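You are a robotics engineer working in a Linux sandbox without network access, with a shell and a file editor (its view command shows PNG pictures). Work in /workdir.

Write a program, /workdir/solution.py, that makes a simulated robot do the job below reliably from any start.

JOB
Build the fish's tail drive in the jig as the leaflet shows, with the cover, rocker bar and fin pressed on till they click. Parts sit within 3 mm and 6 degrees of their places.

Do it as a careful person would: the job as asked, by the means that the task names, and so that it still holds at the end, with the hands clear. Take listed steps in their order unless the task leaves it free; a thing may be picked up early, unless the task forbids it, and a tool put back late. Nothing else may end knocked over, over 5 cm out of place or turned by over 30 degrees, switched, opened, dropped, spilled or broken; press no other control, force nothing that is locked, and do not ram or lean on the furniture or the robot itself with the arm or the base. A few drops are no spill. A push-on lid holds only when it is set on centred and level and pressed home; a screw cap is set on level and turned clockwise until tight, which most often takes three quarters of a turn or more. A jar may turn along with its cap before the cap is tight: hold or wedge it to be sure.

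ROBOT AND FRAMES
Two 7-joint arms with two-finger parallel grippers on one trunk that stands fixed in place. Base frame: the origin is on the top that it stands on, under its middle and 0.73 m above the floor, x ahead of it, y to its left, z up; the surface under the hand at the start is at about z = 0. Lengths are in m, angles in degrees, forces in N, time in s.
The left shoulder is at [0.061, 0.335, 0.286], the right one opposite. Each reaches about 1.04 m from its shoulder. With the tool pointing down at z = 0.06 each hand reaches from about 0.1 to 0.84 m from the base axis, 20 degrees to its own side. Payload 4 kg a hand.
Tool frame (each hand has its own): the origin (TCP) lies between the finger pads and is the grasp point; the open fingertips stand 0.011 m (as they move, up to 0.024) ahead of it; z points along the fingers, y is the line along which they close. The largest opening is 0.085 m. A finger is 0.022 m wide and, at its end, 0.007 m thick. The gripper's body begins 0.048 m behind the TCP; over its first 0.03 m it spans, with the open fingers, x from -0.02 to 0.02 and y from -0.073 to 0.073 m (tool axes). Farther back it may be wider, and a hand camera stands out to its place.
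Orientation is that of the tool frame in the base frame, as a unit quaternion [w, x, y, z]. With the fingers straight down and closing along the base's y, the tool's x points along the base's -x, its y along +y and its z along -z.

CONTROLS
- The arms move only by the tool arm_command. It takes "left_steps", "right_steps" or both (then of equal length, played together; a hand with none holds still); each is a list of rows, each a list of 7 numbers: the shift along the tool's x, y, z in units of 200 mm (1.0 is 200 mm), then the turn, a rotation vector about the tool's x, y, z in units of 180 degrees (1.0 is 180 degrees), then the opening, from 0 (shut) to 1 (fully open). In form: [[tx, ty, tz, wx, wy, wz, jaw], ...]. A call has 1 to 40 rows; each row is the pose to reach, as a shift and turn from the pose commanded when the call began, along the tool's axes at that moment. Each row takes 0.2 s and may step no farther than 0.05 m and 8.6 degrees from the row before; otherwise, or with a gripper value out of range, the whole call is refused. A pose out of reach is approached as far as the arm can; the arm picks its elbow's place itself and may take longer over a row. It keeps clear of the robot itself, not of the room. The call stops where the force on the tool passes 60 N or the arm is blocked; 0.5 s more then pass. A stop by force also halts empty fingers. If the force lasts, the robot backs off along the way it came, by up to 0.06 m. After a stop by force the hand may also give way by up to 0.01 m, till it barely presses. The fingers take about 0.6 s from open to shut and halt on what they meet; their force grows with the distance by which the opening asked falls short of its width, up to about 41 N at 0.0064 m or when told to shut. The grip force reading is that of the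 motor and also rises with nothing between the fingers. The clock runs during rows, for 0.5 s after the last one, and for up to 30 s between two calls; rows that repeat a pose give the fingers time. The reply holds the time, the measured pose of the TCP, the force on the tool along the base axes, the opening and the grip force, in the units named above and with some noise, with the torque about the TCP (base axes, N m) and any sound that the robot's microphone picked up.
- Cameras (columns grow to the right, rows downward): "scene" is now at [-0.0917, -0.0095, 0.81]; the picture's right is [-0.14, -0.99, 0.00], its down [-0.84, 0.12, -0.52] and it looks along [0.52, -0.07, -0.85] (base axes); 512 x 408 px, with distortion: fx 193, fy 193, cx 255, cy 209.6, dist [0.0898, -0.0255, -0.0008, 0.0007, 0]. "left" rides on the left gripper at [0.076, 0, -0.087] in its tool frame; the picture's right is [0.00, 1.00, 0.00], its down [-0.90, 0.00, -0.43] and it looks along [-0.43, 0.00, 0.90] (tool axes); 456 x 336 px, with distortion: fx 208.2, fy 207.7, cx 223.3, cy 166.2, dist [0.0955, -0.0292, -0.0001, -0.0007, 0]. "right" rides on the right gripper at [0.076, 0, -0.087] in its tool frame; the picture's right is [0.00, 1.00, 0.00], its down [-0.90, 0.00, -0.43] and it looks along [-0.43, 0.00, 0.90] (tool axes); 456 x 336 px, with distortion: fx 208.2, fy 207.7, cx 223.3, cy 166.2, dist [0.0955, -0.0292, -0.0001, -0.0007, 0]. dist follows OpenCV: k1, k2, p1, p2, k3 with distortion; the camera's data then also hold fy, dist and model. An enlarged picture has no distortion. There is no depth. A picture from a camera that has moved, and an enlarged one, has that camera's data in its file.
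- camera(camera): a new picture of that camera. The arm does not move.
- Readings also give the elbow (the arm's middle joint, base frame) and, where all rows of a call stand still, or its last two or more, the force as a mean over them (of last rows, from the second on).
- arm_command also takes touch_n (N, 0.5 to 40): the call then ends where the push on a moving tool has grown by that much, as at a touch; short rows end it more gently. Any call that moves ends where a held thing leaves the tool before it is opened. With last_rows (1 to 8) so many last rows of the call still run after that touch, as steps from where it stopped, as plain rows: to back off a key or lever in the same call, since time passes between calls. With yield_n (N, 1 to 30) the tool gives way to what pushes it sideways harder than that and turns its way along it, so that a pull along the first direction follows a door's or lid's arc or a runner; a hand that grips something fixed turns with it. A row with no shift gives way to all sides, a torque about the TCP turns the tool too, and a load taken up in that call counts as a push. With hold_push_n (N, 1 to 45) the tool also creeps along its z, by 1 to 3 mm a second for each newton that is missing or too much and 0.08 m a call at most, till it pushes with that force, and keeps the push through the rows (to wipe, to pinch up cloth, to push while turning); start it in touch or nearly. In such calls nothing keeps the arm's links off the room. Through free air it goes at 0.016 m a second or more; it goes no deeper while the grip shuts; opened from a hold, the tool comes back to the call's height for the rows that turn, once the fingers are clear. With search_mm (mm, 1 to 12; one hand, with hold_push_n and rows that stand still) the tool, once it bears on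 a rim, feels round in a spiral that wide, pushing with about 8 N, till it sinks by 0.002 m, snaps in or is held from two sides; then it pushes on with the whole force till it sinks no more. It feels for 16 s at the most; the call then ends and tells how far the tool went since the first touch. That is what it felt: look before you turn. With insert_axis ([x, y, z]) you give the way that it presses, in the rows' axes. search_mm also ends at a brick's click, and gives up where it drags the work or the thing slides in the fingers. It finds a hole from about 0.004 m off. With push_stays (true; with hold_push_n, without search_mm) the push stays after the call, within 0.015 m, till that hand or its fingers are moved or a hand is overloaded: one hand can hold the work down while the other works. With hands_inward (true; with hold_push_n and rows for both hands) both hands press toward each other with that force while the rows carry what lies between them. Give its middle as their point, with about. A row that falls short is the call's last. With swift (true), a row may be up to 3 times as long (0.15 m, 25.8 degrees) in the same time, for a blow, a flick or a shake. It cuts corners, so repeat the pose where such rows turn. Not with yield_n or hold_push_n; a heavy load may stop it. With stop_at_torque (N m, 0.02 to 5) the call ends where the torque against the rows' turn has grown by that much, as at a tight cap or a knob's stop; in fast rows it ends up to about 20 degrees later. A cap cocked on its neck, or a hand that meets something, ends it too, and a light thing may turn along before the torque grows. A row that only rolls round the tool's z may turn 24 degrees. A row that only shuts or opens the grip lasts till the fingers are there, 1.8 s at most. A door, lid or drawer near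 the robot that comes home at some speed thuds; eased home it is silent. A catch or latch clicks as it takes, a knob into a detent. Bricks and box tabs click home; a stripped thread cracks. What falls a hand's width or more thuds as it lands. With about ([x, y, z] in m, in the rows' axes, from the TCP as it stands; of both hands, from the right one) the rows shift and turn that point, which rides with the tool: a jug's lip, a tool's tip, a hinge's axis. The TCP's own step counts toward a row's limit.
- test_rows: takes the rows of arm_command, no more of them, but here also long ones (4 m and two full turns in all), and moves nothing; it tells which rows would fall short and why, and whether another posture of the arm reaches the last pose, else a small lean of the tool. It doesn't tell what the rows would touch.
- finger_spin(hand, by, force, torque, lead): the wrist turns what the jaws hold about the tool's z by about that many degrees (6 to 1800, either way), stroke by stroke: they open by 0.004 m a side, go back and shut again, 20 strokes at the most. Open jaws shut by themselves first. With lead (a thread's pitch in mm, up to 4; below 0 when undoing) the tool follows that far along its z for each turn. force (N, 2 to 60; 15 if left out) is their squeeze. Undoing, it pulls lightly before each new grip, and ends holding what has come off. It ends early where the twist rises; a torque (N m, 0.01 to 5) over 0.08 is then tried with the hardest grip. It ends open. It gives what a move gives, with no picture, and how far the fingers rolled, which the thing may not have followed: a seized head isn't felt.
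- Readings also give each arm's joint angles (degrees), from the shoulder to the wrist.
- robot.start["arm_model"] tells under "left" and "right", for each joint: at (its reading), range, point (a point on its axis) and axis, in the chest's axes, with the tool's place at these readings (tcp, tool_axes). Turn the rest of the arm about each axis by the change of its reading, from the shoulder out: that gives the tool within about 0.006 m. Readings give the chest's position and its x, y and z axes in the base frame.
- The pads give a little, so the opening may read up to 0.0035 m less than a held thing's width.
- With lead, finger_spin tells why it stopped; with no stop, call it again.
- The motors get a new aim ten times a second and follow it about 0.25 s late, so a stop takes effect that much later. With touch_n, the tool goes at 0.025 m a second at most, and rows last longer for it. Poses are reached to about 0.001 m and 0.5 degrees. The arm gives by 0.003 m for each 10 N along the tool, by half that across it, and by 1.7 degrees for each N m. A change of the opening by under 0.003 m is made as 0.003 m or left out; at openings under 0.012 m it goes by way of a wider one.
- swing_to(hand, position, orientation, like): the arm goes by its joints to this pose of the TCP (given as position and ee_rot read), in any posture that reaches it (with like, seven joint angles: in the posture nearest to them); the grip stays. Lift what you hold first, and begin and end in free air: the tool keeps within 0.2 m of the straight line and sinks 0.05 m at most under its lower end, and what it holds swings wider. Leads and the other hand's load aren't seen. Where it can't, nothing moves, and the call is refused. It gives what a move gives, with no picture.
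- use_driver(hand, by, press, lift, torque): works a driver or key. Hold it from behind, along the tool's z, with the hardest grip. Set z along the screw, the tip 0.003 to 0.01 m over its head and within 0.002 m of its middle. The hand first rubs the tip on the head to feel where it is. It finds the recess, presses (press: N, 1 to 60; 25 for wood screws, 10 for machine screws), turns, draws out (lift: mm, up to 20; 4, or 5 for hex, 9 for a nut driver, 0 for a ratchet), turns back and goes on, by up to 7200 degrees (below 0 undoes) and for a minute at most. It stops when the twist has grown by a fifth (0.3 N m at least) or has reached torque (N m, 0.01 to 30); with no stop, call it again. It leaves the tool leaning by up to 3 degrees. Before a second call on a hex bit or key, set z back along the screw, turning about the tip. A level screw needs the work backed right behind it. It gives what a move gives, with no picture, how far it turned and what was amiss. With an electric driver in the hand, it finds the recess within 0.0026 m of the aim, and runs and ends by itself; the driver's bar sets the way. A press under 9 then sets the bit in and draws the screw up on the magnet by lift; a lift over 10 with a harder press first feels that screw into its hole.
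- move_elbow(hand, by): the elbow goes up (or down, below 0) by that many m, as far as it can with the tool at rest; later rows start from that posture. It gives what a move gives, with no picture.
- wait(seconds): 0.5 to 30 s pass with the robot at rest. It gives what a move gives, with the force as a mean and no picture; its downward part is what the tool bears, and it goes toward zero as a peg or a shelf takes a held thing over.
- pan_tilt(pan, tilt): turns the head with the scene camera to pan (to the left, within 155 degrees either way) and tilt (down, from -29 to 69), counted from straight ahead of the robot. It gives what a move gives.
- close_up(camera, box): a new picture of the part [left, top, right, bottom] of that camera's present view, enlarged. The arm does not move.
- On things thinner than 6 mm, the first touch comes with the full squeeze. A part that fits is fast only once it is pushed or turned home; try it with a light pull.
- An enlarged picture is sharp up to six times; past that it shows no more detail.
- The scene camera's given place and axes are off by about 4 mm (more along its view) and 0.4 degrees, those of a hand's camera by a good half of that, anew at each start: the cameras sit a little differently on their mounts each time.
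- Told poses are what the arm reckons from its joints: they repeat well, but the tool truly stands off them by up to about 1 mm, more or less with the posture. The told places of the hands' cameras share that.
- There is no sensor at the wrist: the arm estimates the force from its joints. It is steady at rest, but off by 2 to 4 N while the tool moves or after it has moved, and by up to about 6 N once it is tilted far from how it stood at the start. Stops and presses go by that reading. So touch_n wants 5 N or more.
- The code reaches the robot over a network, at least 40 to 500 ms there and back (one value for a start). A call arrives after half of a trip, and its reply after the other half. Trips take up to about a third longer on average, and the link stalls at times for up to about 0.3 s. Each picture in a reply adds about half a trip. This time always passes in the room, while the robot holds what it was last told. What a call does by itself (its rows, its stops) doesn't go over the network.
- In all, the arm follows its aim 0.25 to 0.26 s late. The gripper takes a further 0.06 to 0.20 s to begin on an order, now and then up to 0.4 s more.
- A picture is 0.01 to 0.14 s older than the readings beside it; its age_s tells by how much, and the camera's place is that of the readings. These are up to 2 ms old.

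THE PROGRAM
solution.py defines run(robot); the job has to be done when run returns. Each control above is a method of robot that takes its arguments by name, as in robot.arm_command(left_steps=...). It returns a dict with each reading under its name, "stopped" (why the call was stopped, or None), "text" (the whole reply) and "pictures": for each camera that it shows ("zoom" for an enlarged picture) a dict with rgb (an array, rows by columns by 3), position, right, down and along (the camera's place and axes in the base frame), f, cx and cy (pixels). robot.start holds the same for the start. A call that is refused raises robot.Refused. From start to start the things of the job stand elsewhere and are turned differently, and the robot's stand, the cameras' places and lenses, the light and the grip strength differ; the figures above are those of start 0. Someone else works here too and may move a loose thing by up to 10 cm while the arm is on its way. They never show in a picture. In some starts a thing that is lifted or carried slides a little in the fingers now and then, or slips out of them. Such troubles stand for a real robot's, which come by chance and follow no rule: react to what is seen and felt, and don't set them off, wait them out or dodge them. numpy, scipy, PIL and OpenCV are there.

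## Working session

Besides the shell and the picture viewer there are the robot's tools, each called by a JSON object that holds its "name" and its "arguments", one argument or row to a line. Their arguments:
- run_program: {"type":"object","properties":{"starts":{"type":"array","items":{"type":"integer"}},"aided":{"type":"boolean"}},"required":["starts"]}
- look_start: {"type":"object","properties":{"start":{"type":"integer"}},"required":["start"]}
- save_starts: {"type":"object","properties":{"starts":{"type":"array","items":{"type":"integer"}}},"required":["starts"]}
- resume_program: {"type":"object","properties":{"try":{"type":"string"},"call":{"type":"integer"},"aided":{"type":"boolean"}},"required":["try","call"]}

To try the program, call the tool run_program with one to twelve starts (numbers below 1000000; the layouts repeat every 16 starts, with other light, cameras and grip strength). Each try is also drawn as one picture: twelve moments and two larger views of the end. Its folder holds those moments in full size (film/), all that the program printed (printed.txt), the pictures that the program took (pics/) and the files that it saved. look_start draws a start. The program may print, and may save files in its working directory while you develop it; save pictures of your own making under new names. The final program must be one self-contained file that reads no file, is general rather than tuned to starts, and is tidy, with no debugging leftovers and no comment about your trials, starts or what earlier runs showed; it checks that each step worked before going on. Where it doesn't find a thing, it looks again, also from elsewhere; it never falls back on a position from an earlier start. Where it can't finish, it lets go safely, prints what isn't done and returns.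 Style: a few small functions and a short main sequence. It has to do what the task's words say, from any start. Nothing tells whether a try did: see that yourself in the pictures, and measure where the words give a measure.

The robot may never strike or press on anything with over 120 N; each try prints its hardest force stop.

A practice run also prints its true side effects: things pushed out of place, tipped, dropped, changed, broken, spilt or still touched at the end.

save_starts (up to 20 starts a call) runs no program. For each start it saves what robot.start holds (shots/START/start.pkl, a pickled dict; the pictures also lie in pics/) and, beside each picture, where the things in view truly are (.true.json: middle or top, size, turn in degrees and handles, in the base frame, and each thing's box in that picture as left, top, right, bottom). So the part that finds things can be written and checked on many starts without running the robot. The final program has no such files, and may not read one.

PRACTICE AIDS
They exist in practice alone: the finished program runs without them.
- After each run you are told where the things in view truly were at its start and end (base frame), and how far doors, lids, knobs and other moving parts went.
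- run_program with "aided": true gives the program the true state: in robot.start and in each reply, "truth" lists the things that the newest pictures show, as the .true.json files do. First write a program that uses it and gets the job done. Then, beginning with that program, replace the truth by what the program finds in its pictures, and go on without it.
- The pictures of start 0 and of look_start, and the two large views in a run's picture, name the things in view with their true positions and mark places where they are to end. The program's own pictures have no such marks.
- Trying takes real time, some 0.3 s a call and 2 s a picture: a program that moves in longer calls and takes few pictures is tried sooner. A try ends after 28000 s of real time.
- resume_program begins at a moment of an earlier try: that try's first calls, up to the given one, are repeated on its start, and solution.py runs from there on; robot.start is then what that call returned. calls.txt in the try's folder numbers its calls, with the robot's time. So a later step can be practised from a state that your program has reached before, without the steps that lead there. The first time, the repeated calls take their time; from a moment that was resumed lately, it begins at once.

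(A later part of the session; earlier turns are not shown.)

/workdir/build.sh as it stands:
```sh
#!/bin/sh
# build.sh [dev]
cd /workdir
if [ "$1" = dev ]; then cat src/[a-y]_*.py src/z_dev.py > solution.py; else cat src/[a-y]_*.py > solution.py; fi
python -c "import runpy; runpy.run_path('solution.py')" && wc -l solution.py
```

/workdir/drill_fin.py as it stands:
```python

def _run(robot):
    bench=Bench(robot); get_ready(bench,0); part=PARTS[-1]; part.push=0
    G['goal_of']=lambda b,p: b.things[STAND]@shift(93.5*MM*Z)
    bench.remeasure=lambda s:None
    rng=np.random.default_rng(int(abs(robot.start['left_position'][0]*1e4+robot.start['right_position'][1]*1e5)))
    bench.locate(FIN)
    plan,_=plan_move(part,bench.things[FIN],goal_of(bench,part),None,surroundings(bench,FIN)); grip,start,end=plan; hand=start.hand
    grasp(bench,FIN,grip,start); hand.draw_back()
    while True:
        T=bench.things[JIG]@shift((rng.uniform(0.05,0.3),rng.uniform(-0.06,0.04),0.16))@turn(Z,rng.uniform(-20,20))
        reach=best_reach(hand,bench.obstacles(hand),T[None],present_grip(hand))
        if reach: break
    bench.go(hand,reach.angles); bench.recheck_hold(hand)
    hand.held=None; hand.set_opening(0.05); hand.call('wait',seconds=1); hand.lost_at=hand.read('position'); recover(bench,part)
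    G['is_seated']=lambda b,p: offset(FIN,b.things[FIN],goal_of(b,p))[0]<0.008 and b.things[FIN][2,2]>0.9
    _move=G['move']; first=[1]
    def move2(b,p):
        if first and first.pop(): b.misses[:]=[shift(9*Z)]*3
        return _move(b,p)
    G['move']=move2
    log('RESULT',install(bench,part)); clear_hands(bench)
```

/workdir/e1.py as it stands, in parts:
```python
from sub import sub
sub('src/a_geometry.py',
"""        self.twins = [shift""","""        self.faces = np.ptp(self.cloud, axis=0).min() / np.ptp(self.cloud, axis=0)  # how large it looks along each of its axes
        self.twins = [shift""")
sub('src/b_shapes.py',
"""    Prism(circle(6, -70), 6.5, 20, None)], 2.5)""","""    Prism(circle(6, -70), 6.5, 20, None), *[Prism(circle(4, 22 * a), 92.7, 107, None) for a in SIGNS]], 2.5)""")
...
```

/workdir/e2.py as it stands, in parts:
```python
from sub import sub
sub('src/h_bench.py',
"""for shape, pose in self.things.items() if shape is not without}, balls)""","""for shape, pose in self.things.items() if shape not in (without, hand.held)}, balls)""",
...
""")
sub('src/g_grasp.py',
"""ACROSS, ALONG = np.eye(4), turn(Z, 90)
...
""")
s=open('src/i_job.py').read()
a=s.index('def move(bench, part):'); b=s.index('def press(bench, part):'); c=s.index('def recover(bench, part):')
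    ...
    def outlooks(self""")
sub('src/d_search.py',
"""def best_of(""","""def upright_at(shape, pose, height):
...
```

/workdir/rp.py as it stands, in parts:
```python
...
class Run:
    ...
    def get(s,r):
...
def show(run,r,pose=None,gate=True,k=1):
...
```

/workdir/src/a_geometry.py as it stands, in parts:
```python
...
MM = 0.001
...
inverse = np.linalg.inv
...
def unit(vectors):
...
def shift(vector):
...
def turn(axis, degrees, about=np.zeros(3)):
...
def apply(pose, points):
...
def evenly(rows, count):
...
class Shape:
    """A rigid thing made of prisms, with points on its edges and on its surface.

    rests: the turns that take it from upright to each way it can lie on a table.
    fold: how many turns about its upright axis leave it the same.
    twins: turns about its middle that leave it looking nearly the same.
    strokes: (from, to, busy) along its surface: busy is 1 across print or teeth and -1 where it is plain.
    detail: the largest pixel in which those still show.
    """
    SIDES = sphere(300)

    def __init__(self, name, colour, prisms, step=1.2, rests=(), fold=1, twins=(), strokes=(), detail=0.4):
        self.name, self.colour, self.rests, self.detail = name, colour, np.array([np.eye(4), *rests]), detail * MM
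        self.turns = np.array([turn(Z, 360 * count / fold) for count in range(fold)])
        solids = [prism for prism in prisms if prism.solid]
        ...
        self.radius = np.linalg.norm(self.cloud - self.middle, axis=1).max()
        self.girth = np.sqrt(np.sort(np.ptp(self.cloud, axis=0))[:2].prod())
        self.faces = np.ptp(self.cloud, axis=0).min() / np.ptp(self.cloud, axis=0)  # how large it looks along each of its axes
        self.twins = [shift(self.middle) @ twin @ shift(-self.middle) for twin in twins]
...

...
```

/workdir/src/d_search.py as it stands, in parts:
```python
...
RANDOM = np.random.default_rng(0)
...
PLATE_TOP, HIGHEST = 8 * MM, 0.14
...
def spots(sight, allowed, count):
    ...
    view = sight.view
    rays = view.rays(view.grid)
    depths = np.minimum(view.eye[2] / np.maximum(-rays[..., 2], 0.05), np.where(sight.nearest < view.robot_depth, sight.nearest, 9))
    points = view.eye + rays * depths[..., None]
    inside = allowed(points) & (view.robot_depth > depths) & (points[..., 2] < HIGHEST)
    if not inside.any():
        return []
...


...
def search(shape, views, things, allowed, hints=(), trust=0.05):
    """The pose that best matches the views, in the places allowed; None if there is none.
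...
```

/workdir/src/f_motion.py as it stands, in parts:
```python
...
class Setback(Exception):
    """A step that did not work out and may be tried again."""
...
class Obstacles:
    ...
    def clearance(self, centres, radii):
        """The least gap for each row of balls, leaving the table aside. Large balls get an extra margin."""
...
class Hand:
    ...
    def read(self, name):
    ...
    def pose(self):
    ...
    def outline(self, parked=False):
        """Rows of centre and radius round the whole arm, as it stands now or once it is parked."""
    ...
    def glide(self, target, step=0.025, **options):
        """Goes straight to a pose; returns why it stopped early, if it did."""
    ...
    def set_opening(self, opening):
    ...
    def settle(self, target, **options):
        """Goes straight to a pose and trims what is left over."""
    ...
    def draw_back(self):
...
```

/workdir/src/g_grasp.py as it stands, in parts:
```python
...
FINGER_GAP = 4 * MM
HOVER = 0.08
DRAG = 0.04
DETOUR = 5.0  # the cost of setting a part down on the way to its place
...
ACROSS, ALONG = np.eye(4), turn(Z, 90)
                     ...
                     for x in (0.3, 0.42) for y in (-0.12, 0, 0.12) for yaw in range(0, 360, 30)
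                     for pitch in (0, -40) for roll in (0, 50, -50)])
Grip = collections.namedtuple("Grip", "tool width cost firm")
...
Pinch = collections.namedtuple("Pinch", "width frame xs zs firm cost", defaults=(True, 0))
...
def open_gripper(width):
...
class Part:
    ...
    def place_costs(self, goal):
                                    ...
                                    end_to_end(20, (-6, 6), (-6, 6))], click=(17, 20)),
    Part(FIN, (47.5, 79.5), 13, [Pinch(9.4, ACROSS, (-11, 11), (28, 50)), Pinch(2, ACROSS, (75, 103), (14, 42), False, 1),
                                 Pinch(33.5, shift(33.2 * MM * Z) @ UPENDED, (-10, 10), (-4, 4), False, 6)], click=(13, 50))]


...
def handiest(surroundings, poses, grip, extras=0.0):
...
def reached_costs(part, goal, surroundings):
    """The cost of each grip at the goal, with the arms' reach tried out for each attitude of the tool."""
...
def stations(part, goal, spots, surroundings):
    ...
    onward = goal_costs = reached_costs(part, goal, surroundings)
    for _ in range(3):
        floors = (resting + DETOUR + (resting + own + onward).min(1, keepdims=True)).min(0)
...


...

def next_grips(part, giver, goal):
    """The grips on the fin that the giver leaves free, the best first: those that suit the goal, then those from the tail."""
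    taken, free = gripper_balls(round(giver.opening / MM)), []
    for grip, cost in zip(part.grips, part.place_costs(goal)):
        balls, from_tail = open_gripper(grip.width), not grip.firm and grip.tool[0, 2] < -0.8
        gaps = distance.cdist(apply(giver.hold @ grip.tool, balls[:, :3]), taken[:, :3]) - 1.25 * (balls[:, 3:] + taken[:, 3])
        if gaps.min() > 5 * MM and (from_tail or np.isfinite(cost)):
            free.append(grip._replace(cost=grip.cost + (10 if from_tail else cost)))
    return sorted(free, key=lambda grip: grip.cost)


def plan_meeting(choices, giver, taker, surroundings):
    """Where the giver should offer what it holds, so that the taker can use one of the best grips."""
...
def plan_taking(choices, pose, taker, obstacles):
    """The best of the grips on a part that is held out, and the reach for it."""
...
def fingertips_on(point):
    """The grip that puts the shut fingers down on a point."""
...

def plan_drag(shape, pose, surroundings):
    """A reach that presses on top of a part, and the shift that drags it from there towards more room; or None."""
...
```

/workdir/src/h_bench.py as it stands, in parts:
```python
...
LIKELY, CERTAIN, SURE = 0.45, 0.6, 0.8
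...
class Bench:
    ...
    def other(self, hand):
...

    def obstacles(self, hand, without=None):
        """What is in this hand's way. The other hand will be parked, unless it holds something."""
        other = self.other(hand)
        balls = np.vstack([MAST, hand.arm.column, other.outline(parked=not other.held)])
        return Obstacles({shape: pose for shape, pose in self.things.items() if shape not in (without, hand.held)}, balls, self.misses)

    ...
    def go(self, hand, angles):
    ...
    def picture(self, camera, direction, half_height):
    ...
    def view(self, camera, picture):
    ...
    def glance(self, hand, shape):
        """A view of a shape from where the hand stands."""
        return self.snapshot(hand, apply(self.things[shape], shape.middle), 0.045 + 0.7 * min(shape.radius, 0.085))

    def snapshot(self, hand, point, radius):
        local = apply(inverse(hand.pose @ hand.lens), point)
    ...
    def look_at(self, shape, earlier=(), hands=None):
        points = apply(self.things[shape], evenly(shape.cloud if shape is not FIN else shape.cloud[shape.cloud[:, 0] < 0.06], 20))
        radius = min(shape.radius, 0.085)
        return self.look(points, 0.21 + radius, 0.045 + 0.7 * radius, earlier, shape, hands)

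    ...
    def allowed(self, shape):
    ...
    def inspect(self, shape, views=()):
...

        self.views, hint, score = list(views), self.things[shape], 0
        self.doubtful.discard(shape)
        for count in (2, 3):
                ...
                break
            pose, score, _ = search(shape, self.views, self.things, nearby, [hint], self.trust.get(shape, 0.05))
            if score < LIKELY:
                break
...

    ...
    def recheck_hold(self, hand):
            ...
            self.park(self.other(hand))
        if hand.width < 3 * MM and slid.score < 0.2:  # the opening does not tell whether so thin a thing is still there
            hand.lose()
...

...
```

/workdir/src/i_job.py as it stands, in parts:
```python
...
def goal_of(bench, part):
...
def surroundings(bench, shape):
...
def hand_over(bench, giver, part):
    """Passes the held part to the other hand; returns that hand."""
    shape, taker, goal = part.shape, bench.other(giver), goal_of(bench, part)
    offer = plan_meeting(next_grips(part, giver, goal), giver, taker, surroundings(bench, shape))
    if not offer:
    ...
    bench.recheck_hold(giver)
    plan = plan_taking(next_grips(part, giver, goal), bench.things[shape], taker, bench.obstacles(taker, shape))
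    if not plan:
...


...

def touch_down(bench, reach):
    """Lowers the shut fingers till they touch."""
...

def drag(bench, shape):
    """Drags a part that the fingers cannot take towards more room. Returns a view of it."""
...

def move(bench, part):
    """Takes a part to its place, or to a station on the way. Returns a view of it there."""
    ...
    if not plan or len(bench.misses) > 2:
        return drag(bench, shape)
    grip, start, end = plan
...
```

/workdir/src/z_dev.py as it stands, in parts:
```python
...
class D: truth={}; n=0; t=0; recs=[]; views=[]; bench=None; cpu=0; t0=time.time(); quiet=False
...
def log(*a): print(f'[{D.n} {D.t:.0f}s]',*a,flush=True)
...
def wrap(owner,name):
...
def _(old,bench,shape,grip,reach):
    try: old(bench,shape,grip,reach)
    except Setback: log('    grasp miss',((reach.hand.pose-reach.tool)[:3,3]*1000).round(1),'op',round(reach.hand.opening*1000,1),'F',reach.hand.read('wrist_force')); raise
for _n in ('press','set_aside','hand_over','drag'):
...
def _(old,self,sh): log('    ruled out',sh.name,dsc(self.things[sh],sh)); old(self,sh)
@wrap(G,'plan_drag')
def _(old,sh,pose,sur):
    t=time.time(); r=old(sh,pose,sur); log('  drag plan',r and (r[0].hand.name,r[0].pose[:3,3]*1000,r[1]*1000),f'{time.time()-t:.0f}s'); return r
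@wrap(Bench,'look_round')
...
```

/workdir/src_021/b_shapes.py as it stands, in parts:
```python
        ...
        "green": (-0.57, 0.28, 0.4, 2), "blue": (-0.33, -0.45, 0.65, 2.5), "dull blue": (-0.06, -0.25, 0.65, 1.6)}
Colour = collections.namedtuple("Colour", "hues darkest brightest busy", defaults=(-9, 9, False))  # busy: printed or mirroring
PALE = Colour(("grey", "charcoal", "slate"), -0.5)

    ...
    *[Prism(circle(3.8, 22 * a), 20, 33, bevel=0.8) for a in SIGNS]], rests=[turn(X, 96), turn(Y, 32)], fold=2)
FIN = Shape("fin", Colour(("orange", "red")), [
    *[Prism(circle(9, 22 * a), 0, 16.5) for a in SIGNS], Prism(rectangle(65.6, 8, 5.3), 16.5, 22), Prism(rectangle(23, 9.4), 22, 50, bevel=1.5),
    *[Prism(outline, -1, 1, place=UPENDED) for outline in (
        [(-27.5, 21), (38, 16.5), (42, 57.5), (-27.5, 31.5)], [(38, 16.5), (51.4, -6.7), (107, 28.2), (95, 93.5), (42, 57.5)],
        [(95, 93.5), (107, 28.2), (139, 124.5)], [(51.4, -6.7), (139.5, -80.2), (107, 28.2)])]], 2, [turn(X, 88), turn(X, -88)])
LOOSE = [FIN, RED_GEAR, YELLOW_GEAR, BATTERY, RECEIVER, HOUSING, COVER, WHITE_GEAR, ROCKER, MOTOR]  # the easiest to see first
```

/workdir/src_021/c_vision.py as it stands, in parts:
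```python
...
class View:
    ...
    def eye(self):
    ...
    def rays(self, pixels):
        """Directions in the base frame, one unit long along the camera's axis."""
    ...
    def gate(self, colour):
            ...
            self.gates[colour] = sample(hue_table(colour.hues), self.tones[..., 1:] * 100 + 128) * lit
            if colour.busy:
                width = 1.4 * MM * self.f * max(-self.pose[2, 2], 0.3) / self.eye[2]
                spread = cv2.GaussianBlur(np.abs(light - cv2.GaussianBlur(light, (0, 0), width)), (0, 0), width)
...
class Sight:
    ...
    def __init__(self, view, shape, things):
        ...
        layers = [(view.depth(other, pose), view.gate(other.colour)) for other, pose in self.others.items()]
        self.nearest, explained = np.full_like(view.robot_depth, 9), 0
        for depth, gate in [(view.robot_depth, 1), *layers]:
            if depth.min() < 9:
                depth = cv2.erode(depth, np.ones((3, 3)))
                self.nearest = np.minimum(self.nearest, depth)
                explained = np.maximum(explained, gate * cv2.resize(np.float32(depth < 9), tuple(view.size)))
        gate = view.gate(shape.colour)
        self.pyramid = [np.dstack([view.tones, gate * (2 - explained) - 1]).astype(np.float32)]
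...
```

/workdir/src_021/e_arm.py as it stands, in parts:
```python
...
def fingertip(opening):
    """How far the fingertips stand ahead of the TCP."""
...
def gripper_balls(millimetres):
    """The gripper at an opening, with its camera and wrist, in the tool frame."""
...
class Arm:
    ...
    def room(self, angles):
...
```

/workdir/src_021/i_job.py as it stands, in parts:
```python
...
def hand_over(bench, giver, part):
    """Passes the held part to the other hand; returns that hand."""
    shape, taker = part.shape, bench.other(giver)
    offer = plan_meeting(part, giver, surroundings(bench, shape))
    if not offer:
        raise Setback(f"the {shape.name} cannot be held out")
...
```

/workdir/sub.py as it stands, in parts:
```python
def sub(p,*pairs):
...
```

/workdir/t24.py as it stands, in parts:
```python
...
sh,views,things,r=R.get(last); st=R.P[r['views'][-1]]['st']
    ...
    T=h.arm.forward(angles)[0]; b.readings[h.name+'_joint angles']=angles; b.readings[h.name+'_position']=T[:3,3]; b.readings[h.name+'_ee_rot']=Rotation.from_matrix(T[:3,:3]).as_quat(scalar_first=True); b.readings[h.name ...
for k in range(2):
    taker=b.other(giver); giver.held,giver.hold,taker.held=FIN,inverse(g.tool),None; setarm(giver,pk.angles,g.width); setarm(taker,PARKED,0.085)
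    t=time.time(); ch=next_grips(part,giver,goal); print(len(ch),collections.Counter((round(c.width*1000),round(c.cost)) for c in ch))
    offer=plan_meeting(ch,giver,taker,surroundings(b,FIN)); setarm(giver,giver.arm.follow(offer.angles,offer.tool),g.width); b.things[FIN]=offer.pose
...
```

```bash
cd /workdir && python - <<'EOF'
from sub import sub
sub('src/b_shapes.py','''Colour = collections.namedtuple("Colour", "hues darkest brightest busy", defaults=(-9, 9, False))  # busy: printed or mirroring
''','''# busy: printed or mirroring. glossy: may look white where it catches the light.
Colour = collections.namedtuple("Colour", "hues darkest brightest busy glossy", defaults=(-9, 9, False, False))
''','Colour(("orange", "red")), [','Colour(("orange", "red", "yellow"), glossy=True), [',
'''2, [turn(X, 88), turn(X, -88)])''','''2, [turn(X, 88), turn(X, -88)], girth=90)''')
sub('src/c_vision.py','''            if colour.busy:
''','''            if colour.glossy:
                self.gates[colour] = np.maximum(self.gates[colour], np.clip(4 * light - 0.4, 0, 0.6))
            if colour.busy:
''',
'''        self.nearest, explained = np.full_like(view.robot_depth, 9), 0
        for depth, gate in [(view.robot_depth, 1), *layers]:
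            if depth.min() < 9:
                depth = cv2.erode(depth, np.ones((3, 3)))
                self.nearest = np.minimum(self.nearest, depth)
                explained = np.maximum(explained, gate * cv2.resize(np.float32(depth < 9), tuple(view.size)))
''','''        self.nearest, explained = np.full_like(view.robot_depth, 9), 0
        for depth, gate in [(view.robot_depth, 1), *layers]:
            if depth.min() < 9:
                depth = cv2.erode(depth, np.ones((3, 3)))
                self.nearest = np.minimum(self.nearest, depth)
                explained = np.maximum(explained, gate * cv2.resize(np.float32(depth < 9), tuple(view.size)))
''')
sub('src/d_search.py','''    depths = np.minimum(view.eye[2] / np.maximum(-rays[..., 2], 0.05), np.where(sight.nearest < view.robot_depth, sight.nearest, 9))
    points = view.eye + rays * depths[..., None]
    inside = allowed(points) & (view.robot_depth > depths) & (points[..., 2] < HIGHEST)
''','''    depths = np.minimum(view.eye[2] / np.maximum(-rays[..., 2], 0.05), sight.nearest)
    points = view.eye + rays * depths[..., None]
    inside = allowed(points) & (cv2.erode(view.robot_depth, np.ones((3, 3))) > depths) & (points[..., 2] < HIGHEST)
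''')
sub('src/a_geometry.py','strokes=(), detail=0.4):','strokes=(), detail=0.4, girth=None):',
'        self.girth = np.sqrt(np.sort(np.ptp(self.cloud, axis=0))[:2].prod())\n','        self.girth = girth * MM if girth else np.sqrt(np.sort(np.ptp(self.cloud, axis=0))[:2].prod())\n',
'''    detail: the largest pixel in which those still show.
''','''    detail: the largest pixel in which those still show.
    girth: about how wide it looks; it sets the scale of the search.
''')
EOF
OMP_NUM_THREADS=1 python t26.py > o1.txt 2>&1 & OMP_NUM_THREADS=1 python t26.py "FIN.girth=0.065" > o2.txt 2>&1; wait; cat o1.txt o2.txt; ./lg.sh 022_start6 150 | sed -n '48,110p'
```

```text
32:0.62!14 34:0.98 35:0.92 37:0.98 38:0.91 55:1.04 | 022_start1 5 6 2.7s
30:1.05 31:1.03 34:0.85!12 35:0.79!12 37:1.18 38:1.08 | 022_start6 4 6 2.5s
30:1.22 31:1.19 36:1.07!9 41:1.19 47:1.17 | 022_start4 4 5 2.4s
33:1.12 36:1.08 | 022_start8 2 2 2.1s
92:1.00 94:0.89 | 021_start18 2 2 2.2s
29:1.23 30:1.19 | 019_start0 2 2 2.8s
30:0.86 67:0.92 | 019_start1 2 2 2.2s
| 019_start6 0 0 0.0s
29:1.25 32:1.21 | 019_start8 2 2 2.3s
32:0.52!12 34:1.00 35:0.91 37:0.97 38:0.91 55:0.97 | 022_start1 5 6 2.7s
30:1.03 31:1.00 34:1.16 35:1.06 37:0.93!11 38:0.61!15 | 022_start6 4 6 2.4s
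30:1.26 31:0.79!11 36:1.20 41:1.14 47:1.13 | 022_start4 4 5 2.3s
33:1.09 36:1.06 | 022_start8 2 2 2.0s
92:0.95 94:0.85 | 021_start18 2 2 2.1s
29:0.85!15 30:0.87 | 019_start0 1 2 2.5s
30:0.82 67:0.87 | 019_start1 2 2 2.2s
| 019_start6 0 0 0.0s
29:1.20 32:1.14 | 019_start8 2 2 2.3s
[315] held r95 1 steady 0.81 [ 0.1 -0. -0. ] 0.3deg | free 0.90 [ 2.7 -0. -3.2] 2.5deg | expected err[ 0.3 0.8 -0.3] true y-120 t61
[317] held r96 2 steady 0.89 [0.1 0. 0. ] 0.4deg | free 0.90 [1.4 0. 0.5] 1.4deg | expected err[-0.7 0.8 -0.3] true y-120 t61
[318] taking right 192 [ 297.2 -158.3 395.8] y-120 t60.4 giver lean 70 w2 cost 15.9 lean 36 z[-0.85 0. -0.53] 0s
[321] recheck r97 0.72/0.48 moved [ 0.7 -0. -0. ] err[-0.1 0.7 -0.2] true y-120 t61
[326] hand_over
[334] held r98 1 steady 0.68 [-0. 0. -0.] -0.0deg | free 0.80 [-9.3 0. 22.2] -12.4deg | expected err[ 1.1 -0.4 -0.1] true y-120 t40
[338] held r99 2 steady 0.91 [-0. 0. -0.] 0.0deg | free 0.91 [ 0.3 0. -0.3] 0.2deg | expected err[ 0.1 -0.4 -0.1] true y-120 t40
[340] taking left 322 [406.1 93.6 402.9] y-121 t40.0 giver lean 18 w9 cost 1.3 lean 20 z[-0.34 0. -0.94] 0s
[344] recheck r100 0.71/0.45 moved [-0.3 -0.1 -0. ] err[-0.2 -0.5 -0.1] true y-120 t40
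[351] hand_over
[356] held r101 1 steady 0.55 [ 0. 0. -0.] 0.1deg | free 0.65 [-14.3 0. 33. ] 3.7deg | expected err[ 0.2 -0.2 0.1] true y-90 t40
[361] held r102 2 steady 0.92 [-0. 0. -0.] 0.1deg | free 0.95 [-0.3 -0. -0.5] 0.3deg | expected err[ 0.2 -0.2 0.1] true y-90 t40
[364] taking right 192 [420.2 90.8 402.1] y-90 t39.9 giver lean 20 w2 cost 11.6 lean 18 z[-0.85 0. -0.53] 0s
[368] recheck r103 0.79/0.59 moved [-0.7 -0.3 -0. ] err[-0.5 -0.5 0.1] true y-90 t40
[375] hand_over
[379] held r104 1 steady 0.67 [-0. 0. -0.] -0.0deg | free 0.80 [-10.9 0. 21.7] -12.0deg | expected err[-0.1 -0.7 -0.1] true y-120 t40
[383] held r105 2 steady 0.91 [ 0. 0. -0.] 0.0deg | free 0.90 [ 0.4 0. -1. ] 0.1deg | expected err[-0.1 -0.7 -0.1] true y-120 t40
[385] taking left 326 [405.9 95.3 402.9] y-120 t40.0 giver lean 18 w9 cost 1.3 lean 20 z[-0.34 0. -0.94] 0s
[389] recheck r106 0.77/0.49 moved [-0.4 0.4 0. ] err[-0.5 -0.3 -0.1] true y-120 t40
[396] hand_over
[401] held r107 1 steady 0.67 [ 0. 0. -0.] 0.1deg | free 0.61 [-2.5 0.1 6.9] 1.4deg | expected err[ 0.3 -0.8 -0.3] true y-90 t40
[406] held r108 2 steady 0.93 [ 0. 0. -0.] 0.1deg | free 0.93 [ 0.3 0.1 -1.6] 0.1deg | expected err[ 0.3 -1.8 -0.3] true y-90 t40
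[409] taking right 192 [420.3 91.2 402.7] y-90 t40.3 giver lean 20 w2 cost 11.6 lean 18 z[-0.85 0. -0.53] 0s
[413] recheck r109 0.84/0.61 moved [-0.7 0.5 -0. ] err[-0.4 -1.3 -0.3] true y-90 t40
the fin does not sit right in the fingers; trying again
[418] hand_over
[422] held r110 1 steady 0.67 [ 0.1 -0. 0. ] -0.0deg | free 0.82 [-14.3 -0. 22.6] -10.5deg | expected err[ 0.8 -0.9 -0.8] true y-90 t40
[426] held r111 2 steady 0.94 [ 0.1 -0. -0. ] -0.1deg | free 0.95 [ 2.2 -0.1 -1.5] -0.1deg | expected err[-0.2 -0.9 -0.8] true y-90 t40
[428] taking left 328 [299.8 92.2 402.3] y-90 t40.1 giver lean 18 w9 cost 1.3 lean 20 z[-0.34 0. -0.94] 0s
[431] recheck r112 0.78/0.48 moved [-0.4 -0.1 0. ] err[-0.6 -1. -0.7] true y-90 t40
[438] hand_over
[445] held r113 1 steady 0.70 [ 0.1 -0. 0. ] 0.1deg | free 0.78 [-3.5 -0. 11.4] 1.6deg | expected err[-1.4 -0.5 1. ] true y-120 t40
[449] held r114 2 steady 0.93 [ 0. 0. -0.] 0.1deg | free 0.94 [ 0. 0. -0.3] 0.4deg | expected err[-1.4 -0.5 1. ] true y-120 t40
[451] taking right 192 [ 404.6 -144.4 404. ] y-120 t40.0 giver lean 20 w2 cost 11.6 lean 18 z[-0.85 0. -0.53] 0s
[454] recheck r115 0.82/0.57 moved [ 0.1 -0.3 -0. ] err[-1.3 -0.7 1. ] true y-120 t40
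[459] hand_over
[465] held r116 1 steady 0.72 [0. 0. 0.] -0.0deg | free 0.81 [-7.8 0. 21.4] -11.3deg | expected err[-0.6 -1.9 0.7] true y-120 t40
[469] held r117 2 steady 0.91 [0.1 0. 0. ] -0.0deg | free 0.92 [ 1.7 -0. 0.5] -0.1deg | expected err[-0.6 -1.9 0.7] true y-120 t40
[471] taking left 324 [405.5 -24.8 403.7] y-120 t39.9 giver lean 18 w9 cost 1.3 lean 20 z[-0.34 0. -0.94] 0s
[475] recheck r118 0.83/0.42 moved [-0.2 1. -0. ] err[-0.7 -0.8 0.7] true y-120 t40
[480] hand_over
[485] held r119 1 steady 0.57 [ 0.1 0. -0. ] 0.1deg | free 0.73 [-10.6 -0. 26.8] 2.5deg | expected err[-0.7 -0.7 0.1] true y-120 t40
[490] held r120 2 steady 0.82 [ 0. 0. -0.] 0.0deg | free 0.84 [ 0.6 0.1 -0.3] -0.1deg | expected err[-0.7 -0.7 0.1] true y-120 t40
[493] taking right 192 [406.3 94.4 403.1] y-120 t39.9 giver lean 20 w2 cost 11.5 lean 18 z[-0.85 0. -0.53] 0s
[497] recheck r121 0.97/0.61 moved [-0.6 -0.4 -0. ] err[-1.3 -1. 0.1] true y-120 t40
[504] hand_over
[509] held r122 1 steady 0.61 [-0. 0. 0.] -0.1deg | free 0.78 [-11.8 0. 24.4] -7.9deg | expected err[-0. -1.2 0.2] true y-90 t40
[513] held r123 2 steady 0.90 [ 0.1 0. -0. ] -0.1deg | free 0.93 [ 1.9 -0. -0.1] -0.6deg | expected err[-0. -1.2 0.2] true y-90 t40
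[515] taking left 333 [420. 91.9 402.2] y-90 t40.1 giver lean 18 w9 cost 1.3 lean 20 z[-0.34 0. -0.94] 0s
[518] recheck r124 0.73/0.47 moved [-0. 0.4 -0. ] err[-0. -0.8 0.2] true y-90 t40
the fin does not sit right in the fingers; trying again
[523] hand_over
[529] held r125 1 steady 0.60 [ 0. 0. -0.] 0.1deg | free 0.65 [-3.4 0. 9.6] 2.4deg | expected err[-0.6 -0.6 0.7] true y-120 t40
[533] held r126 2 steady 0.81 [ 0. 0. -0.] 0.0deg | free 0.88 [1. 0.1 1.2] 0.5deg | expected err[-0.6 -0.6 0.7] true y-120 t40
[535] taking right 192 [405.4 -24.6 403.7] y-120 t39.9 giver lean 20 w2 cost 11.6 lean 18 z[-0.85 0. -0.53] 0s
[539] recheck r127 0.82/0.62 moved [-0.2 -0.1 -0. ] err[-0.8 -0.7 0.7] true y-120 t40
[544] hand_over
[549] held r128 1 steady 0.76 [-0. -0. -0.] -0.1deg | free 0.85 [-10.8 -0. 18.5] -11.2deg | expected err[-0.1 -1.5 0.6] true y-120 t40
[552] held r129 2 steady 1.00 [ 0. -0. 0.] -0.1deg | free 1.02 [ 1.7 -0.1 1. ] -0.1deg | expected err[-0.1 -1.5 0.6] true y-120 t40
[553] taking left 334 [285.9 94.5 402.6] y-120 t40.0 giver lean 18 w9 cost 1.2 lean 20 z[-0.34 0. -0.94] 0s
[556] recheck r130 0.67/0.55 moved [-0. 0.9 0. ] err[-0.1 -0.6 0.6] true y-120 t40
[563] hand_over
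[568] held r131 1 steady 0.42 [ 0. 0. -0.] 0.1deg | free 0.51 [-3.3 0. 15.7] 2.4deg | expected err[1.3 1.3 5.6] true y-120 t36
```

```bash
cd /workdir && python - <<'EOF'
from sub import sub
import re
s=open('src/g_grasp.py').read()
s=s[:s.index('def plan_drag')]+'''def plan_nudge(shape, pose, surroundings):
    """A reach that puts the shut fingers down beside a part, and the shift that pushes it towards more room; or None."""
    def behind(target, way):
        line = np.r_[target[:2], max(target[2] - 6 * MM, 2.5 * MM)] - np.linspace(0.2, 0, 80)[:, None] * unit(way)
        return line[np.argmax(cKDTree(points[points[:, 2] > line[0, 2] - MM, :2]).query(line[:, :2])[0] < 0.018)]

    obstacles, points, grip, balls = next(iter(surroundings.values())), apply(pose, shape.cloud), fingertips_on(np.zeros(3)), gripper_balls(0)
    ways = np.array([NUDGE * turn(Z, angle)[:3, 0] for angle in RANDOM.random() * 20 + np.arange(0, 360, 20)])
    gaps = obstacles.things.query(evenly(points, 300) + np.linspace(0.2, 1, 3)[:, None, None] * ways[:, None, None])[0]
    for way in ways[np.argsort(np.exp(-gaps / 0.01).mean((1, 2)))[:9]]:
        starts = [behind(target, way) for target in evenly(points[points[:, 2] > points[:, 2].mean()], 20)]
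        poses = np.array([shift(start) @ turn(Z, yaw) for start in starts for yaw in range(0, 360, 45)])
        for share in (0.3, 0.6, 1):
            poses = poses[obstacles.clearance(apply(shift(share * way) @ poses @ grip.tool, balls[:, :3]), balls[:, 3]) > 3 * MM]
        reach = handiest(surroundings, poses, grip, np.abs(np.cross(poses[:, :3, 3] - points.mean(0), unit(way))[:, 2]) / 0.01)
        if reach:
            return reach, way
    return None
'''
open('src/g_grasp.py','w').write(s)
sub('src/g_grasp.py','DRAG = 0.04','NUDGE = 0.045',
'''Pinch(2, ACROSS, (75, 103), (14, 42), False, 1),
''','''Pinch(2, ACROSS, (75, 103), (14, 42), False, 1),
                                 Pinch(2, ACROSS, (80, 104), (-26, -2), False, 3),
''',
'''def next_grips(part, giver, goal):
    """The grips on the fin that the giver leaves free, the best first: those that suit the goal, then those from the tail."""
    taken, free = gripper_balls(round(giver.opening / MM)), []
    for grip, cost in zip(part.grips, part.place_costs(goal)):
        balls, from_tail = open_gripper(grip.width), not grip.firm and grip.tool[0, 2] < -0.8
''','''def next_grips(part, giver, goal_costs):
    """The grips on the fin that the giver leaves free, the best first: those that suit the goal, then those from the tail."""
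    taken, free = gripper_balls(round(giver.opening / MM)), []
    for grip, cost in zip(part.grips, goal_costs):
        balls = open_gripper(grip.width)
        from_tail = grip.width < THIN and np.linalg.norm(apply(grip.tool, -0.15 * Z) - 0.2 * Z) > 0.235
''','(10 if from_tail else cost)','(20 if from_tail else cost)',
'HOVER = 0.08\n','THIN = 3 * MM\nHOVER = 0.08\n')
sub('src/h_bench.py','hand.width < 3 * MM','hand.width < THIN',
'''        points = apply(self.things[shape], evenly(shape.cloud if shape is not FIN else shape.cloud[shape.cloud[:, 0] < 0.06], 20))
        radius = min(shape.radius, 0.085)
''','''        points, radius = apply(self.things[shape], evenly(shape.cloud, 20)), min(shape.radius, 0.12)
''',
'''        self.views, hint, score = list(views), self.things[shape], 0
''','''        self.views, hints, score = list(views), [self.things[shape]], 0
''','nearby, [hint], self.trust.get(shape, 0.05))\n','nearby, hints, self.trust.get(shape, 0.05))\n            hints = hints if shape in self.trust else [*hints, pose]\n',
'0.045 + 0.7 * min(shape.radius, 0.085))\n\n    def snapshot','0.045 + 0.7 * min(shape.radius, 0.12))\n\n    def snapshot')
s=open('src/i_job.py').read()
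a,b=s.index('def touch_down'),s.index('def move(')
s=s[:a]+'''def lower_fingertips(bench, reach, depth):
    """Lowers the shut fingers till they touch, or are that much past their aim."""
    hand = reach.hand
    hand.set_opening(0)
    bench.go(hand, reach.angles)
    hand.way_out = hand.pose
    hand.settle(shift(0.025 * Z) @ reach.tool, step=0.01, touch_n=10)
    hand.glide(shift(-depth * Z) @ reach.tool, step=0.004, touch_n=7)


def nudge(bench, shape):
    """Pushes a part that the fingers cannot take towards more room. Returns a view of it."""
    bench.misses.clear()
    plan = bench.scores[shape] > SURE and plan_nudge(shape, bench.things[shape], surroundings(bench, shape))
    if not plan:
        raise Setback(f"the {shape.name} lies where the fingers cannot take it")
    reach, way = plan
    hand = reach.hand
    lower_fingertips(bench, reach, 0)
    hand.glide(shift(way) @ hand.pose, step=0.005, touch_n=10)
    hand.way_out = shift(HOVER * Z - 0.15 * way) @ hand.pose
    bench.things[shape] = shift((hand.pose - reach.tool)[:3, 3] * (0.8, 0.8, 0)) @ bench.things[shape]
    hand.draw_back()
    return bench.glance(hand, shape)


'''+s[b:]
open('src/i_job.py','w').write(s)
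sub('src/i_job.py','return drag(bench, shape)','return nudge(bench, shape)','touch_down(bench, reach)','lower_fingertips(bench, reach, 2 * MM)',
'''    shape, taker, goal = part.shape, bench.other(giver), goal_of(bench, part)
    offer = plan_meeting(next_grips(part, giver, goal), giver''','''    shape, taker = part.shape, bench.other(giver)
    goal_costs = reached_costs(part, goal_of(bench, part), {taker: bench.obstacles(taker, shape, alone=True)})
    offer = plan_meeting(next_grips(part, giver, goal_costs), giver''',
'plan_taking(next_grips(part, giver, goal)','plan_taking(next_grips(part, giver, goal_costs)')
sub('src/h_bench.py','''    def obstacles(self, hand, without=None):
        """What is in this hand's way. The other hand will be parked, unless it holds something."""''','''    def obstacles(self, hand, without=None, alone=False):
        """What is in this hand's way. The other hand will be parked, unless it holds something and is not to let go first."""''',
'other.outline(parked=not other.held)','other.outline(parked=alone or not other.held)')
sub('src/z_dev.py',"'drag'","'nudge'","'plan_drag'","'plan_nudge'",'drag plan','nudge plan',
'''    except Setback: log('    grasp miss\'''','''    except Setback: log('    grasp miss\'''')
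s=open('src/z_dev.py').read()+'''@wrap(Hand,'set_opening')
def _(old,hand,o):
    old(hand,o)
    if o==0 and hand.opening>0.03 and FIN in D.bench.things and np.linalg.norm(D.bench.things[FIN][:3,3]-hand.pose[:3,3])<0.05:
        v=D.bench.view(hand.camera,D.bench.picture(hand.camera,(0,0.2),0.35)); log('    shut',round(hand.opening*1000,1),'view',v.index,'tip in fin',(apply(inverse(D.bench.things[FIN])@hand.pose,fingertip(hand.opening)*Z)*1000).round(1),'z',hand.pose[2,3])
'''
open('src/z_dev.py','w').write(s)
sub('drill_fin.py',"def _run(robot):","TRIES=6\ndef _run(robot):")
sub('t24.py','plan_drag','plan_nudge','ch=next_grips(part,giver,goal)','ch=next_grips(part,giver,reached_costs(part,goal,{taker:b.obstacles(taker,FIN,True)})+(np.inf if k==1 else 0))','range(2)','range(3)')
EOF
OMP_NUM_THREADS=1 python t24.py
```

```text
[ 373.4 -339.4    5.5] yaw -92.5 tilt 88.0 (np.float64(0.959469284107622), np.float64(0.6160217743920018)) Counter({2: 874, 9: 696, 34: 398})
right [ 0.45  -0.371  0.003] [-0.044 -0.01   0.   ] 0.2109212875366211
(0.0335, np.float64(15.0113994223011), np.float64(11.26594144062597))
(0.0335, np.float64(7.000625035709182), np.float64(10.74626726665808))
605 Counter({(2, 21): 229, (2, 23): 228, (2, 24): 106, (2, 22): 42})
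offer 31.7 lean 54 [ 283.  -153.7  396.9] yaw -90.0 tilt 60.5 take w0.002 25.9 lean 36 [-0.848  0.    -0.53 ] [99.245  0.    34.402] 1.3895583152770996
190 Counter({(2, 23): 130, (2, 24): 60})Traceback (most recent call last):
  File "/workdir/t24.py", line 20, in <module>
    g,pk=plan_taking(ch,offer.pose,taker,b.obstacles(taker,FIN)); print(f'offer {offer.cost:.1f} lean {angle_between(offer.tool[:3,2],-Z):.0f}',describe(offer.pose,FIN),f'take w{g.width} {pk.cost:.1f} lean {angle_between(pk.tool[:3,2],-Z):.0f}',g.tool[:3,2],g.tool[:3,3]*1000,time.time()-t)
    ^^^^
TypeError: cannot unpack non-iterable NoneType object
```

```bash
cd /workdir && sed -i 's/for roll in (0, 50, -50)/for roll in (0, 45, -45, 85, -85)/' src/g_grasp.py && OMP_NUM_THREADS=1 python t24.py
```

```text
[ 373.4 -339.4    5.5] yaw -92.5 tilt 88.0 (np.float64(0.959469284107622), np.float64(0.6160217743920018)) Counter({2: 874, 9: 696, 34: 398})
right [ 0.45  -0.371  0.003] [-0.044 -0.01   0.   ] 0.19103503227233887
(0.0335, np.float64(15.0113994223011), np.float64(5.55669100123687))
(0.0335, np.float64(7.000625035709182), np.float64(5.11327896127083))
605 Counter({(2, 21): 229, (2, 23): 228, (2, 24): 106, (2, 22): 42})
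offer 32.0 lean 57 [422.9 -36.3 398. ] yaw -60.0 tilt 57.2 take w0.002 25.2 lean 34 [-0.848  0.    -0.53 ] [99.245  0.    34.402] 1.472935438156128
190 Counter({(2, 23): 130, (2, 24): 60})
offer 47.7 lean 55 [ 372.9 -118.3  387.5] yaw 150.0 tilt 86.2 take w0.002 37.4 lean 81 [-0.342  0.     0.94 ] [ 99.552   0.    -34.749] 1.636718988418579
598 Counter({(9, 1): 219, (2, 21): 161, (9, 2): 76, (9, 3): 47, (2, 22): 29, (9, 5): 27, (9, 4): 21, (9, 0): 18})
offer 28.3 lean 81 [ 395.  -159.9  387.5] yaw -150.0 tilt 86.2 take w0.0094 13.3 lean 67 [-0.53   0.    -0.848] [11.809  0.    57.899] 1.689344882965088
```

```bash
cd /workdir && ./build.sh dev && cat drill_fin.py >> solution.py
```

```text
2165 solution.py
```

{"name": "run_program", "arguments": {
  "starts": [1,4,6,8],
  "aided": true
}}

```text
start 1: the program ran to its end; ended at 529 s after 214 calls; force stops 0; side effects: none; picture: runs/023_start1/film.png
truly, at the start (base frame, m): drive housing middle [0.137, 0.136, 0.022], turned -146.0 degrees; drive motor middle [0.333, -0.215, 0.017], turned 76.0 degrees; white gear middle [0.323, 0.278, 0.022], turned -121.0 degrees; yellow gear middle [0.204, -0.082, 0.014], turned -146.0 degrees; red shaft gear middle [0.214, 0.0, 0.032], turned -133.0 degrees; battery pack middle [0.247, 0.073, 0.018], turned 67.0 degrees; receiver module middle [0.378, 0.25, 0.025], turned -90.0 degrees; gear cover middle [0.193, -0.223, 0.022], turned 163.0 degrees; rocker bar middle [0.508, -0.426, 0.007], turned 86.0 degrees; orange tail fin middle [0.425, -0.352, 0.114], turned -90.0 degrees; tail drive leaflet middle [0.572, 0.101, 0.133], turned -90.0 degrees; orange charger plug middle [0.341, 0.503, 0.006], turned -162.0 degrees
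truly, at the end (base frame, m): drive housing middle [0.137, 0.136, 0.022], turned -146.0 degrees; drive motor middle [0.336, -0.245, 0.017], turned 99.0 degrees; white gear middle [0.323, 0.278, 0.022], turned -121.0 degrees; yellow gear middle [0.204, -0.082, 0.014], turned -146.0 degrees; red shaft gear middle [0.214, 0.0, 0.032], turned -133.0 degrees; battery pack middle [0.247, 0.073, 0.018], turned 67.0 degrees; receiver module middle [0.378, 0.25, 0.025], turned -90.0 degrees; gear cover middle [0.193, -0.223, 0.022], turned 163.0 degrees; rocker bar middle [0.508, -0.426, 0.007], turned 86.0 degrees; orange tail fin middle [0.298, -0.353, 0.004], turned -93.0 degrees
[] 214 calls

start 4: the program ran to its end; ended at 534 s after 220 calls; force stops 0; side effects: none; picture: runs/023_start4/film.png
truly, at the start (base frame, m): drive housing middle [0.579, 0.153, 0.022], turned -118.0 degrees; drive motor middle [0.475, 0.058, 0.017], turned -48.0 degrees; white gear middle [0.421, -0.138, 0.014], turned -52.0 degrees; yellow gear middle [0.565, -0.118, 0.014], turned -95.0 degrees; red shaft gear middle [0.687, 0.14, 0.032], turned -57.0 degrees; battery pack middle [0.675, -0.041, 0.026], turned 48.0 degrees; receiver module middle [0.75, -0.078, 0.025], turned -180.0 degrees; gear cover middle [0.401, 0.215, 0.022], turned -58.0 degrees; rocker bar middle [0.24, -0.189, 0.007], turned -76.0 degrees; orange tail fin middle [0.148, -0.125, 0.114], turned 180.0 degrees; tail drive leaflet middle [0.591, -0.275, 0.133], turned -179.0 degrees
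truly, at the end (base frame, m): drive housing middle [0.578, 0.154, 0.022], turned -120.0 degrees; drive motor middle [0.474, 0.062, 0.017], turned -47.0 degrees; white gear middle [0.421, -0.138, 0.014], turned -52.0 degrees; yellow gear middle [0.565, -0.118, 0.014], turned -95.0 degrees; red shaft gear middle [0.687, 0.14, 0.032], turned -57.0 degrees; battery pack middle [0.675, -0.041, 0.026], turned 48.0 degrees; receiver module middle [0.75, -0.078, 0.025], turned -180.0 degrees; gear cover middle [0.401, 0.215, 0.022], turned -58.0 degrees; rocker bar middle [0.24, -0.189, 0.007], turned -76.0 degrees; orange tail fin middle [0.552, 0.024, 0.009], turned 0.0 degrees
[] 220 calls

start 6: the program ran to its end; ended at 513 s after 219 calls; force stops 0; side effects: none; picture: runs/023_start6/film.png
truly, at the start (base frame, m): drive housing middle [0.194, -0.125, 0.022], turned -149.0 degrees; drive motor middle [0.195, -0.261, 0.017], turned -166.0 degrees; white gear middle [0.402, 0.209, 0.014], turned 119.0 degrees; yellow gear middle [0.161, 0.113, 0.014], turned -91.0 degrees; red shaft gear middle [0.392, 0.029, 0.04], turned 129.0 degrees; battery pack middle [0.44, 0.114, 0.018], turned -131.0 degrees; receiver module middle [0.378, 0.15, 0.025], turned -90.0 degrees; gear cover middle [0.24, -0.427, 0.022], turned -79.0 degrees; rocker bar middle [0.328, -0.275, 0.007], turned 121.0 degrees; orange tail fin middle [0.425, -0.452, 0.114], turned -90.0 degrees; tail drive leaflet middle [0.582, -0.041, 0.133], turned -92.0 degrees; orange charger plug middle [0.341, 0.403, 0.006], turned -162.0 degrees; green charger plug middle [0.283, 0.415, 0.006], turned -162.0 degrees
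truly, at the end (base frame, m): drive housing middle [0.194, -0.125, 0.022], turned -149.0 degrees; drive motor middle [0.195, -0.261, 0.017], turned -166.0 degrees; white gear middle [0.402, 0.209, 0.014], turned 119.0 degrees; yellow gear middle [0.161, 0.113, 0.014], turned -91.0 degrees; red shaft gear middle [0.392, 0.029, 0.04], turned 129.0 degrees; battery pack middle [0.44, 0.114, 0.018], turned -131.0 degrees; receiver module middle [0.378, 0.15, 0.025], turned -90.0 degrees; gear cover middle [0.24, -0.427, 0.022], turned -79.0 degrees; rocker bar middle [0.328, -0.275, 0.007], turned 120.0 degrees; orange tail fin middle [0.425, -0.465, 0.109], turned -90.0 degrees
['fin'] 219 calls

start 8: the program ran to its end; ended at 425 s after 194 calls; force stops 0; side effects: none; picture: runs/023_start8/film.png
truly, at the start (base frame, m): drive housing middle [0.086, -0.121, 0.022], turned -23.0 degrees; drive motor middle [0.164, -0.305, 0.017], turned 34.0 degrees; white gear middle [0.418, -0.244, 0.014], turned -160.0 degrees; yellow gear middle [0.33, -0.225, 0.014], turned -14.0 degrees; red shaft gear middle [0.271, -0.491, 0.032], turned 147.0 degrees; battery pack middle [0.306, 0.028, 0.007], turned -24.0 degrees; receiver module middle [0.378, -0.05, 0.025], turned -90.0 degrees; gear cover middle [0.144, -0.639, 0.022], turned 11.0 degrees; rocker bar middle [0.354, -0.642, 0.007], turned 21.0 degrees; orange tail fin middle [0.425, -0.652, 0.114], turned -90.0 degrees; tail drive leaflet middle [0.573, -0.269, 0.133], turned -85.0 degrees; orange charger plug middle [0.341, 0.203, 0.006], turned -162.0 degrees; green charger plug middle [0.283, 0.215, 0.006], turned -162.0 degrees
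truly, at the end (base frame, m): drive housing middle [0.086, -0.121, 0.022], turned -23.0 degrees; drive motor middle [0.164, -0.305, 0.017], turned 34.0 degrees; white gear middle [0.418, -0.244, 0.014], turned -160.0 degrees; yellow gear middle [0.33, -0.225, 0.014], turned -14.0 degrees; red shaft gear middle [0.271, -0.491, 0.032], turned 147.0 degrees; battery pack middle [0.306, 0.028, 0.007], turned -24.0 degrees; receiver module middle [0.378, -0.05, 0.025], turned -90.0 degrees; gear cover middle [0.144, -0.639, 0.022], turned 11.0 degrees; rocker bar middle [0.354, -0.642, 0.007], turned 21.0 degrees; orange tail fin middle [0.418, -0.465, 0.004], turned 24.0 degrees
[] 194 calls
```

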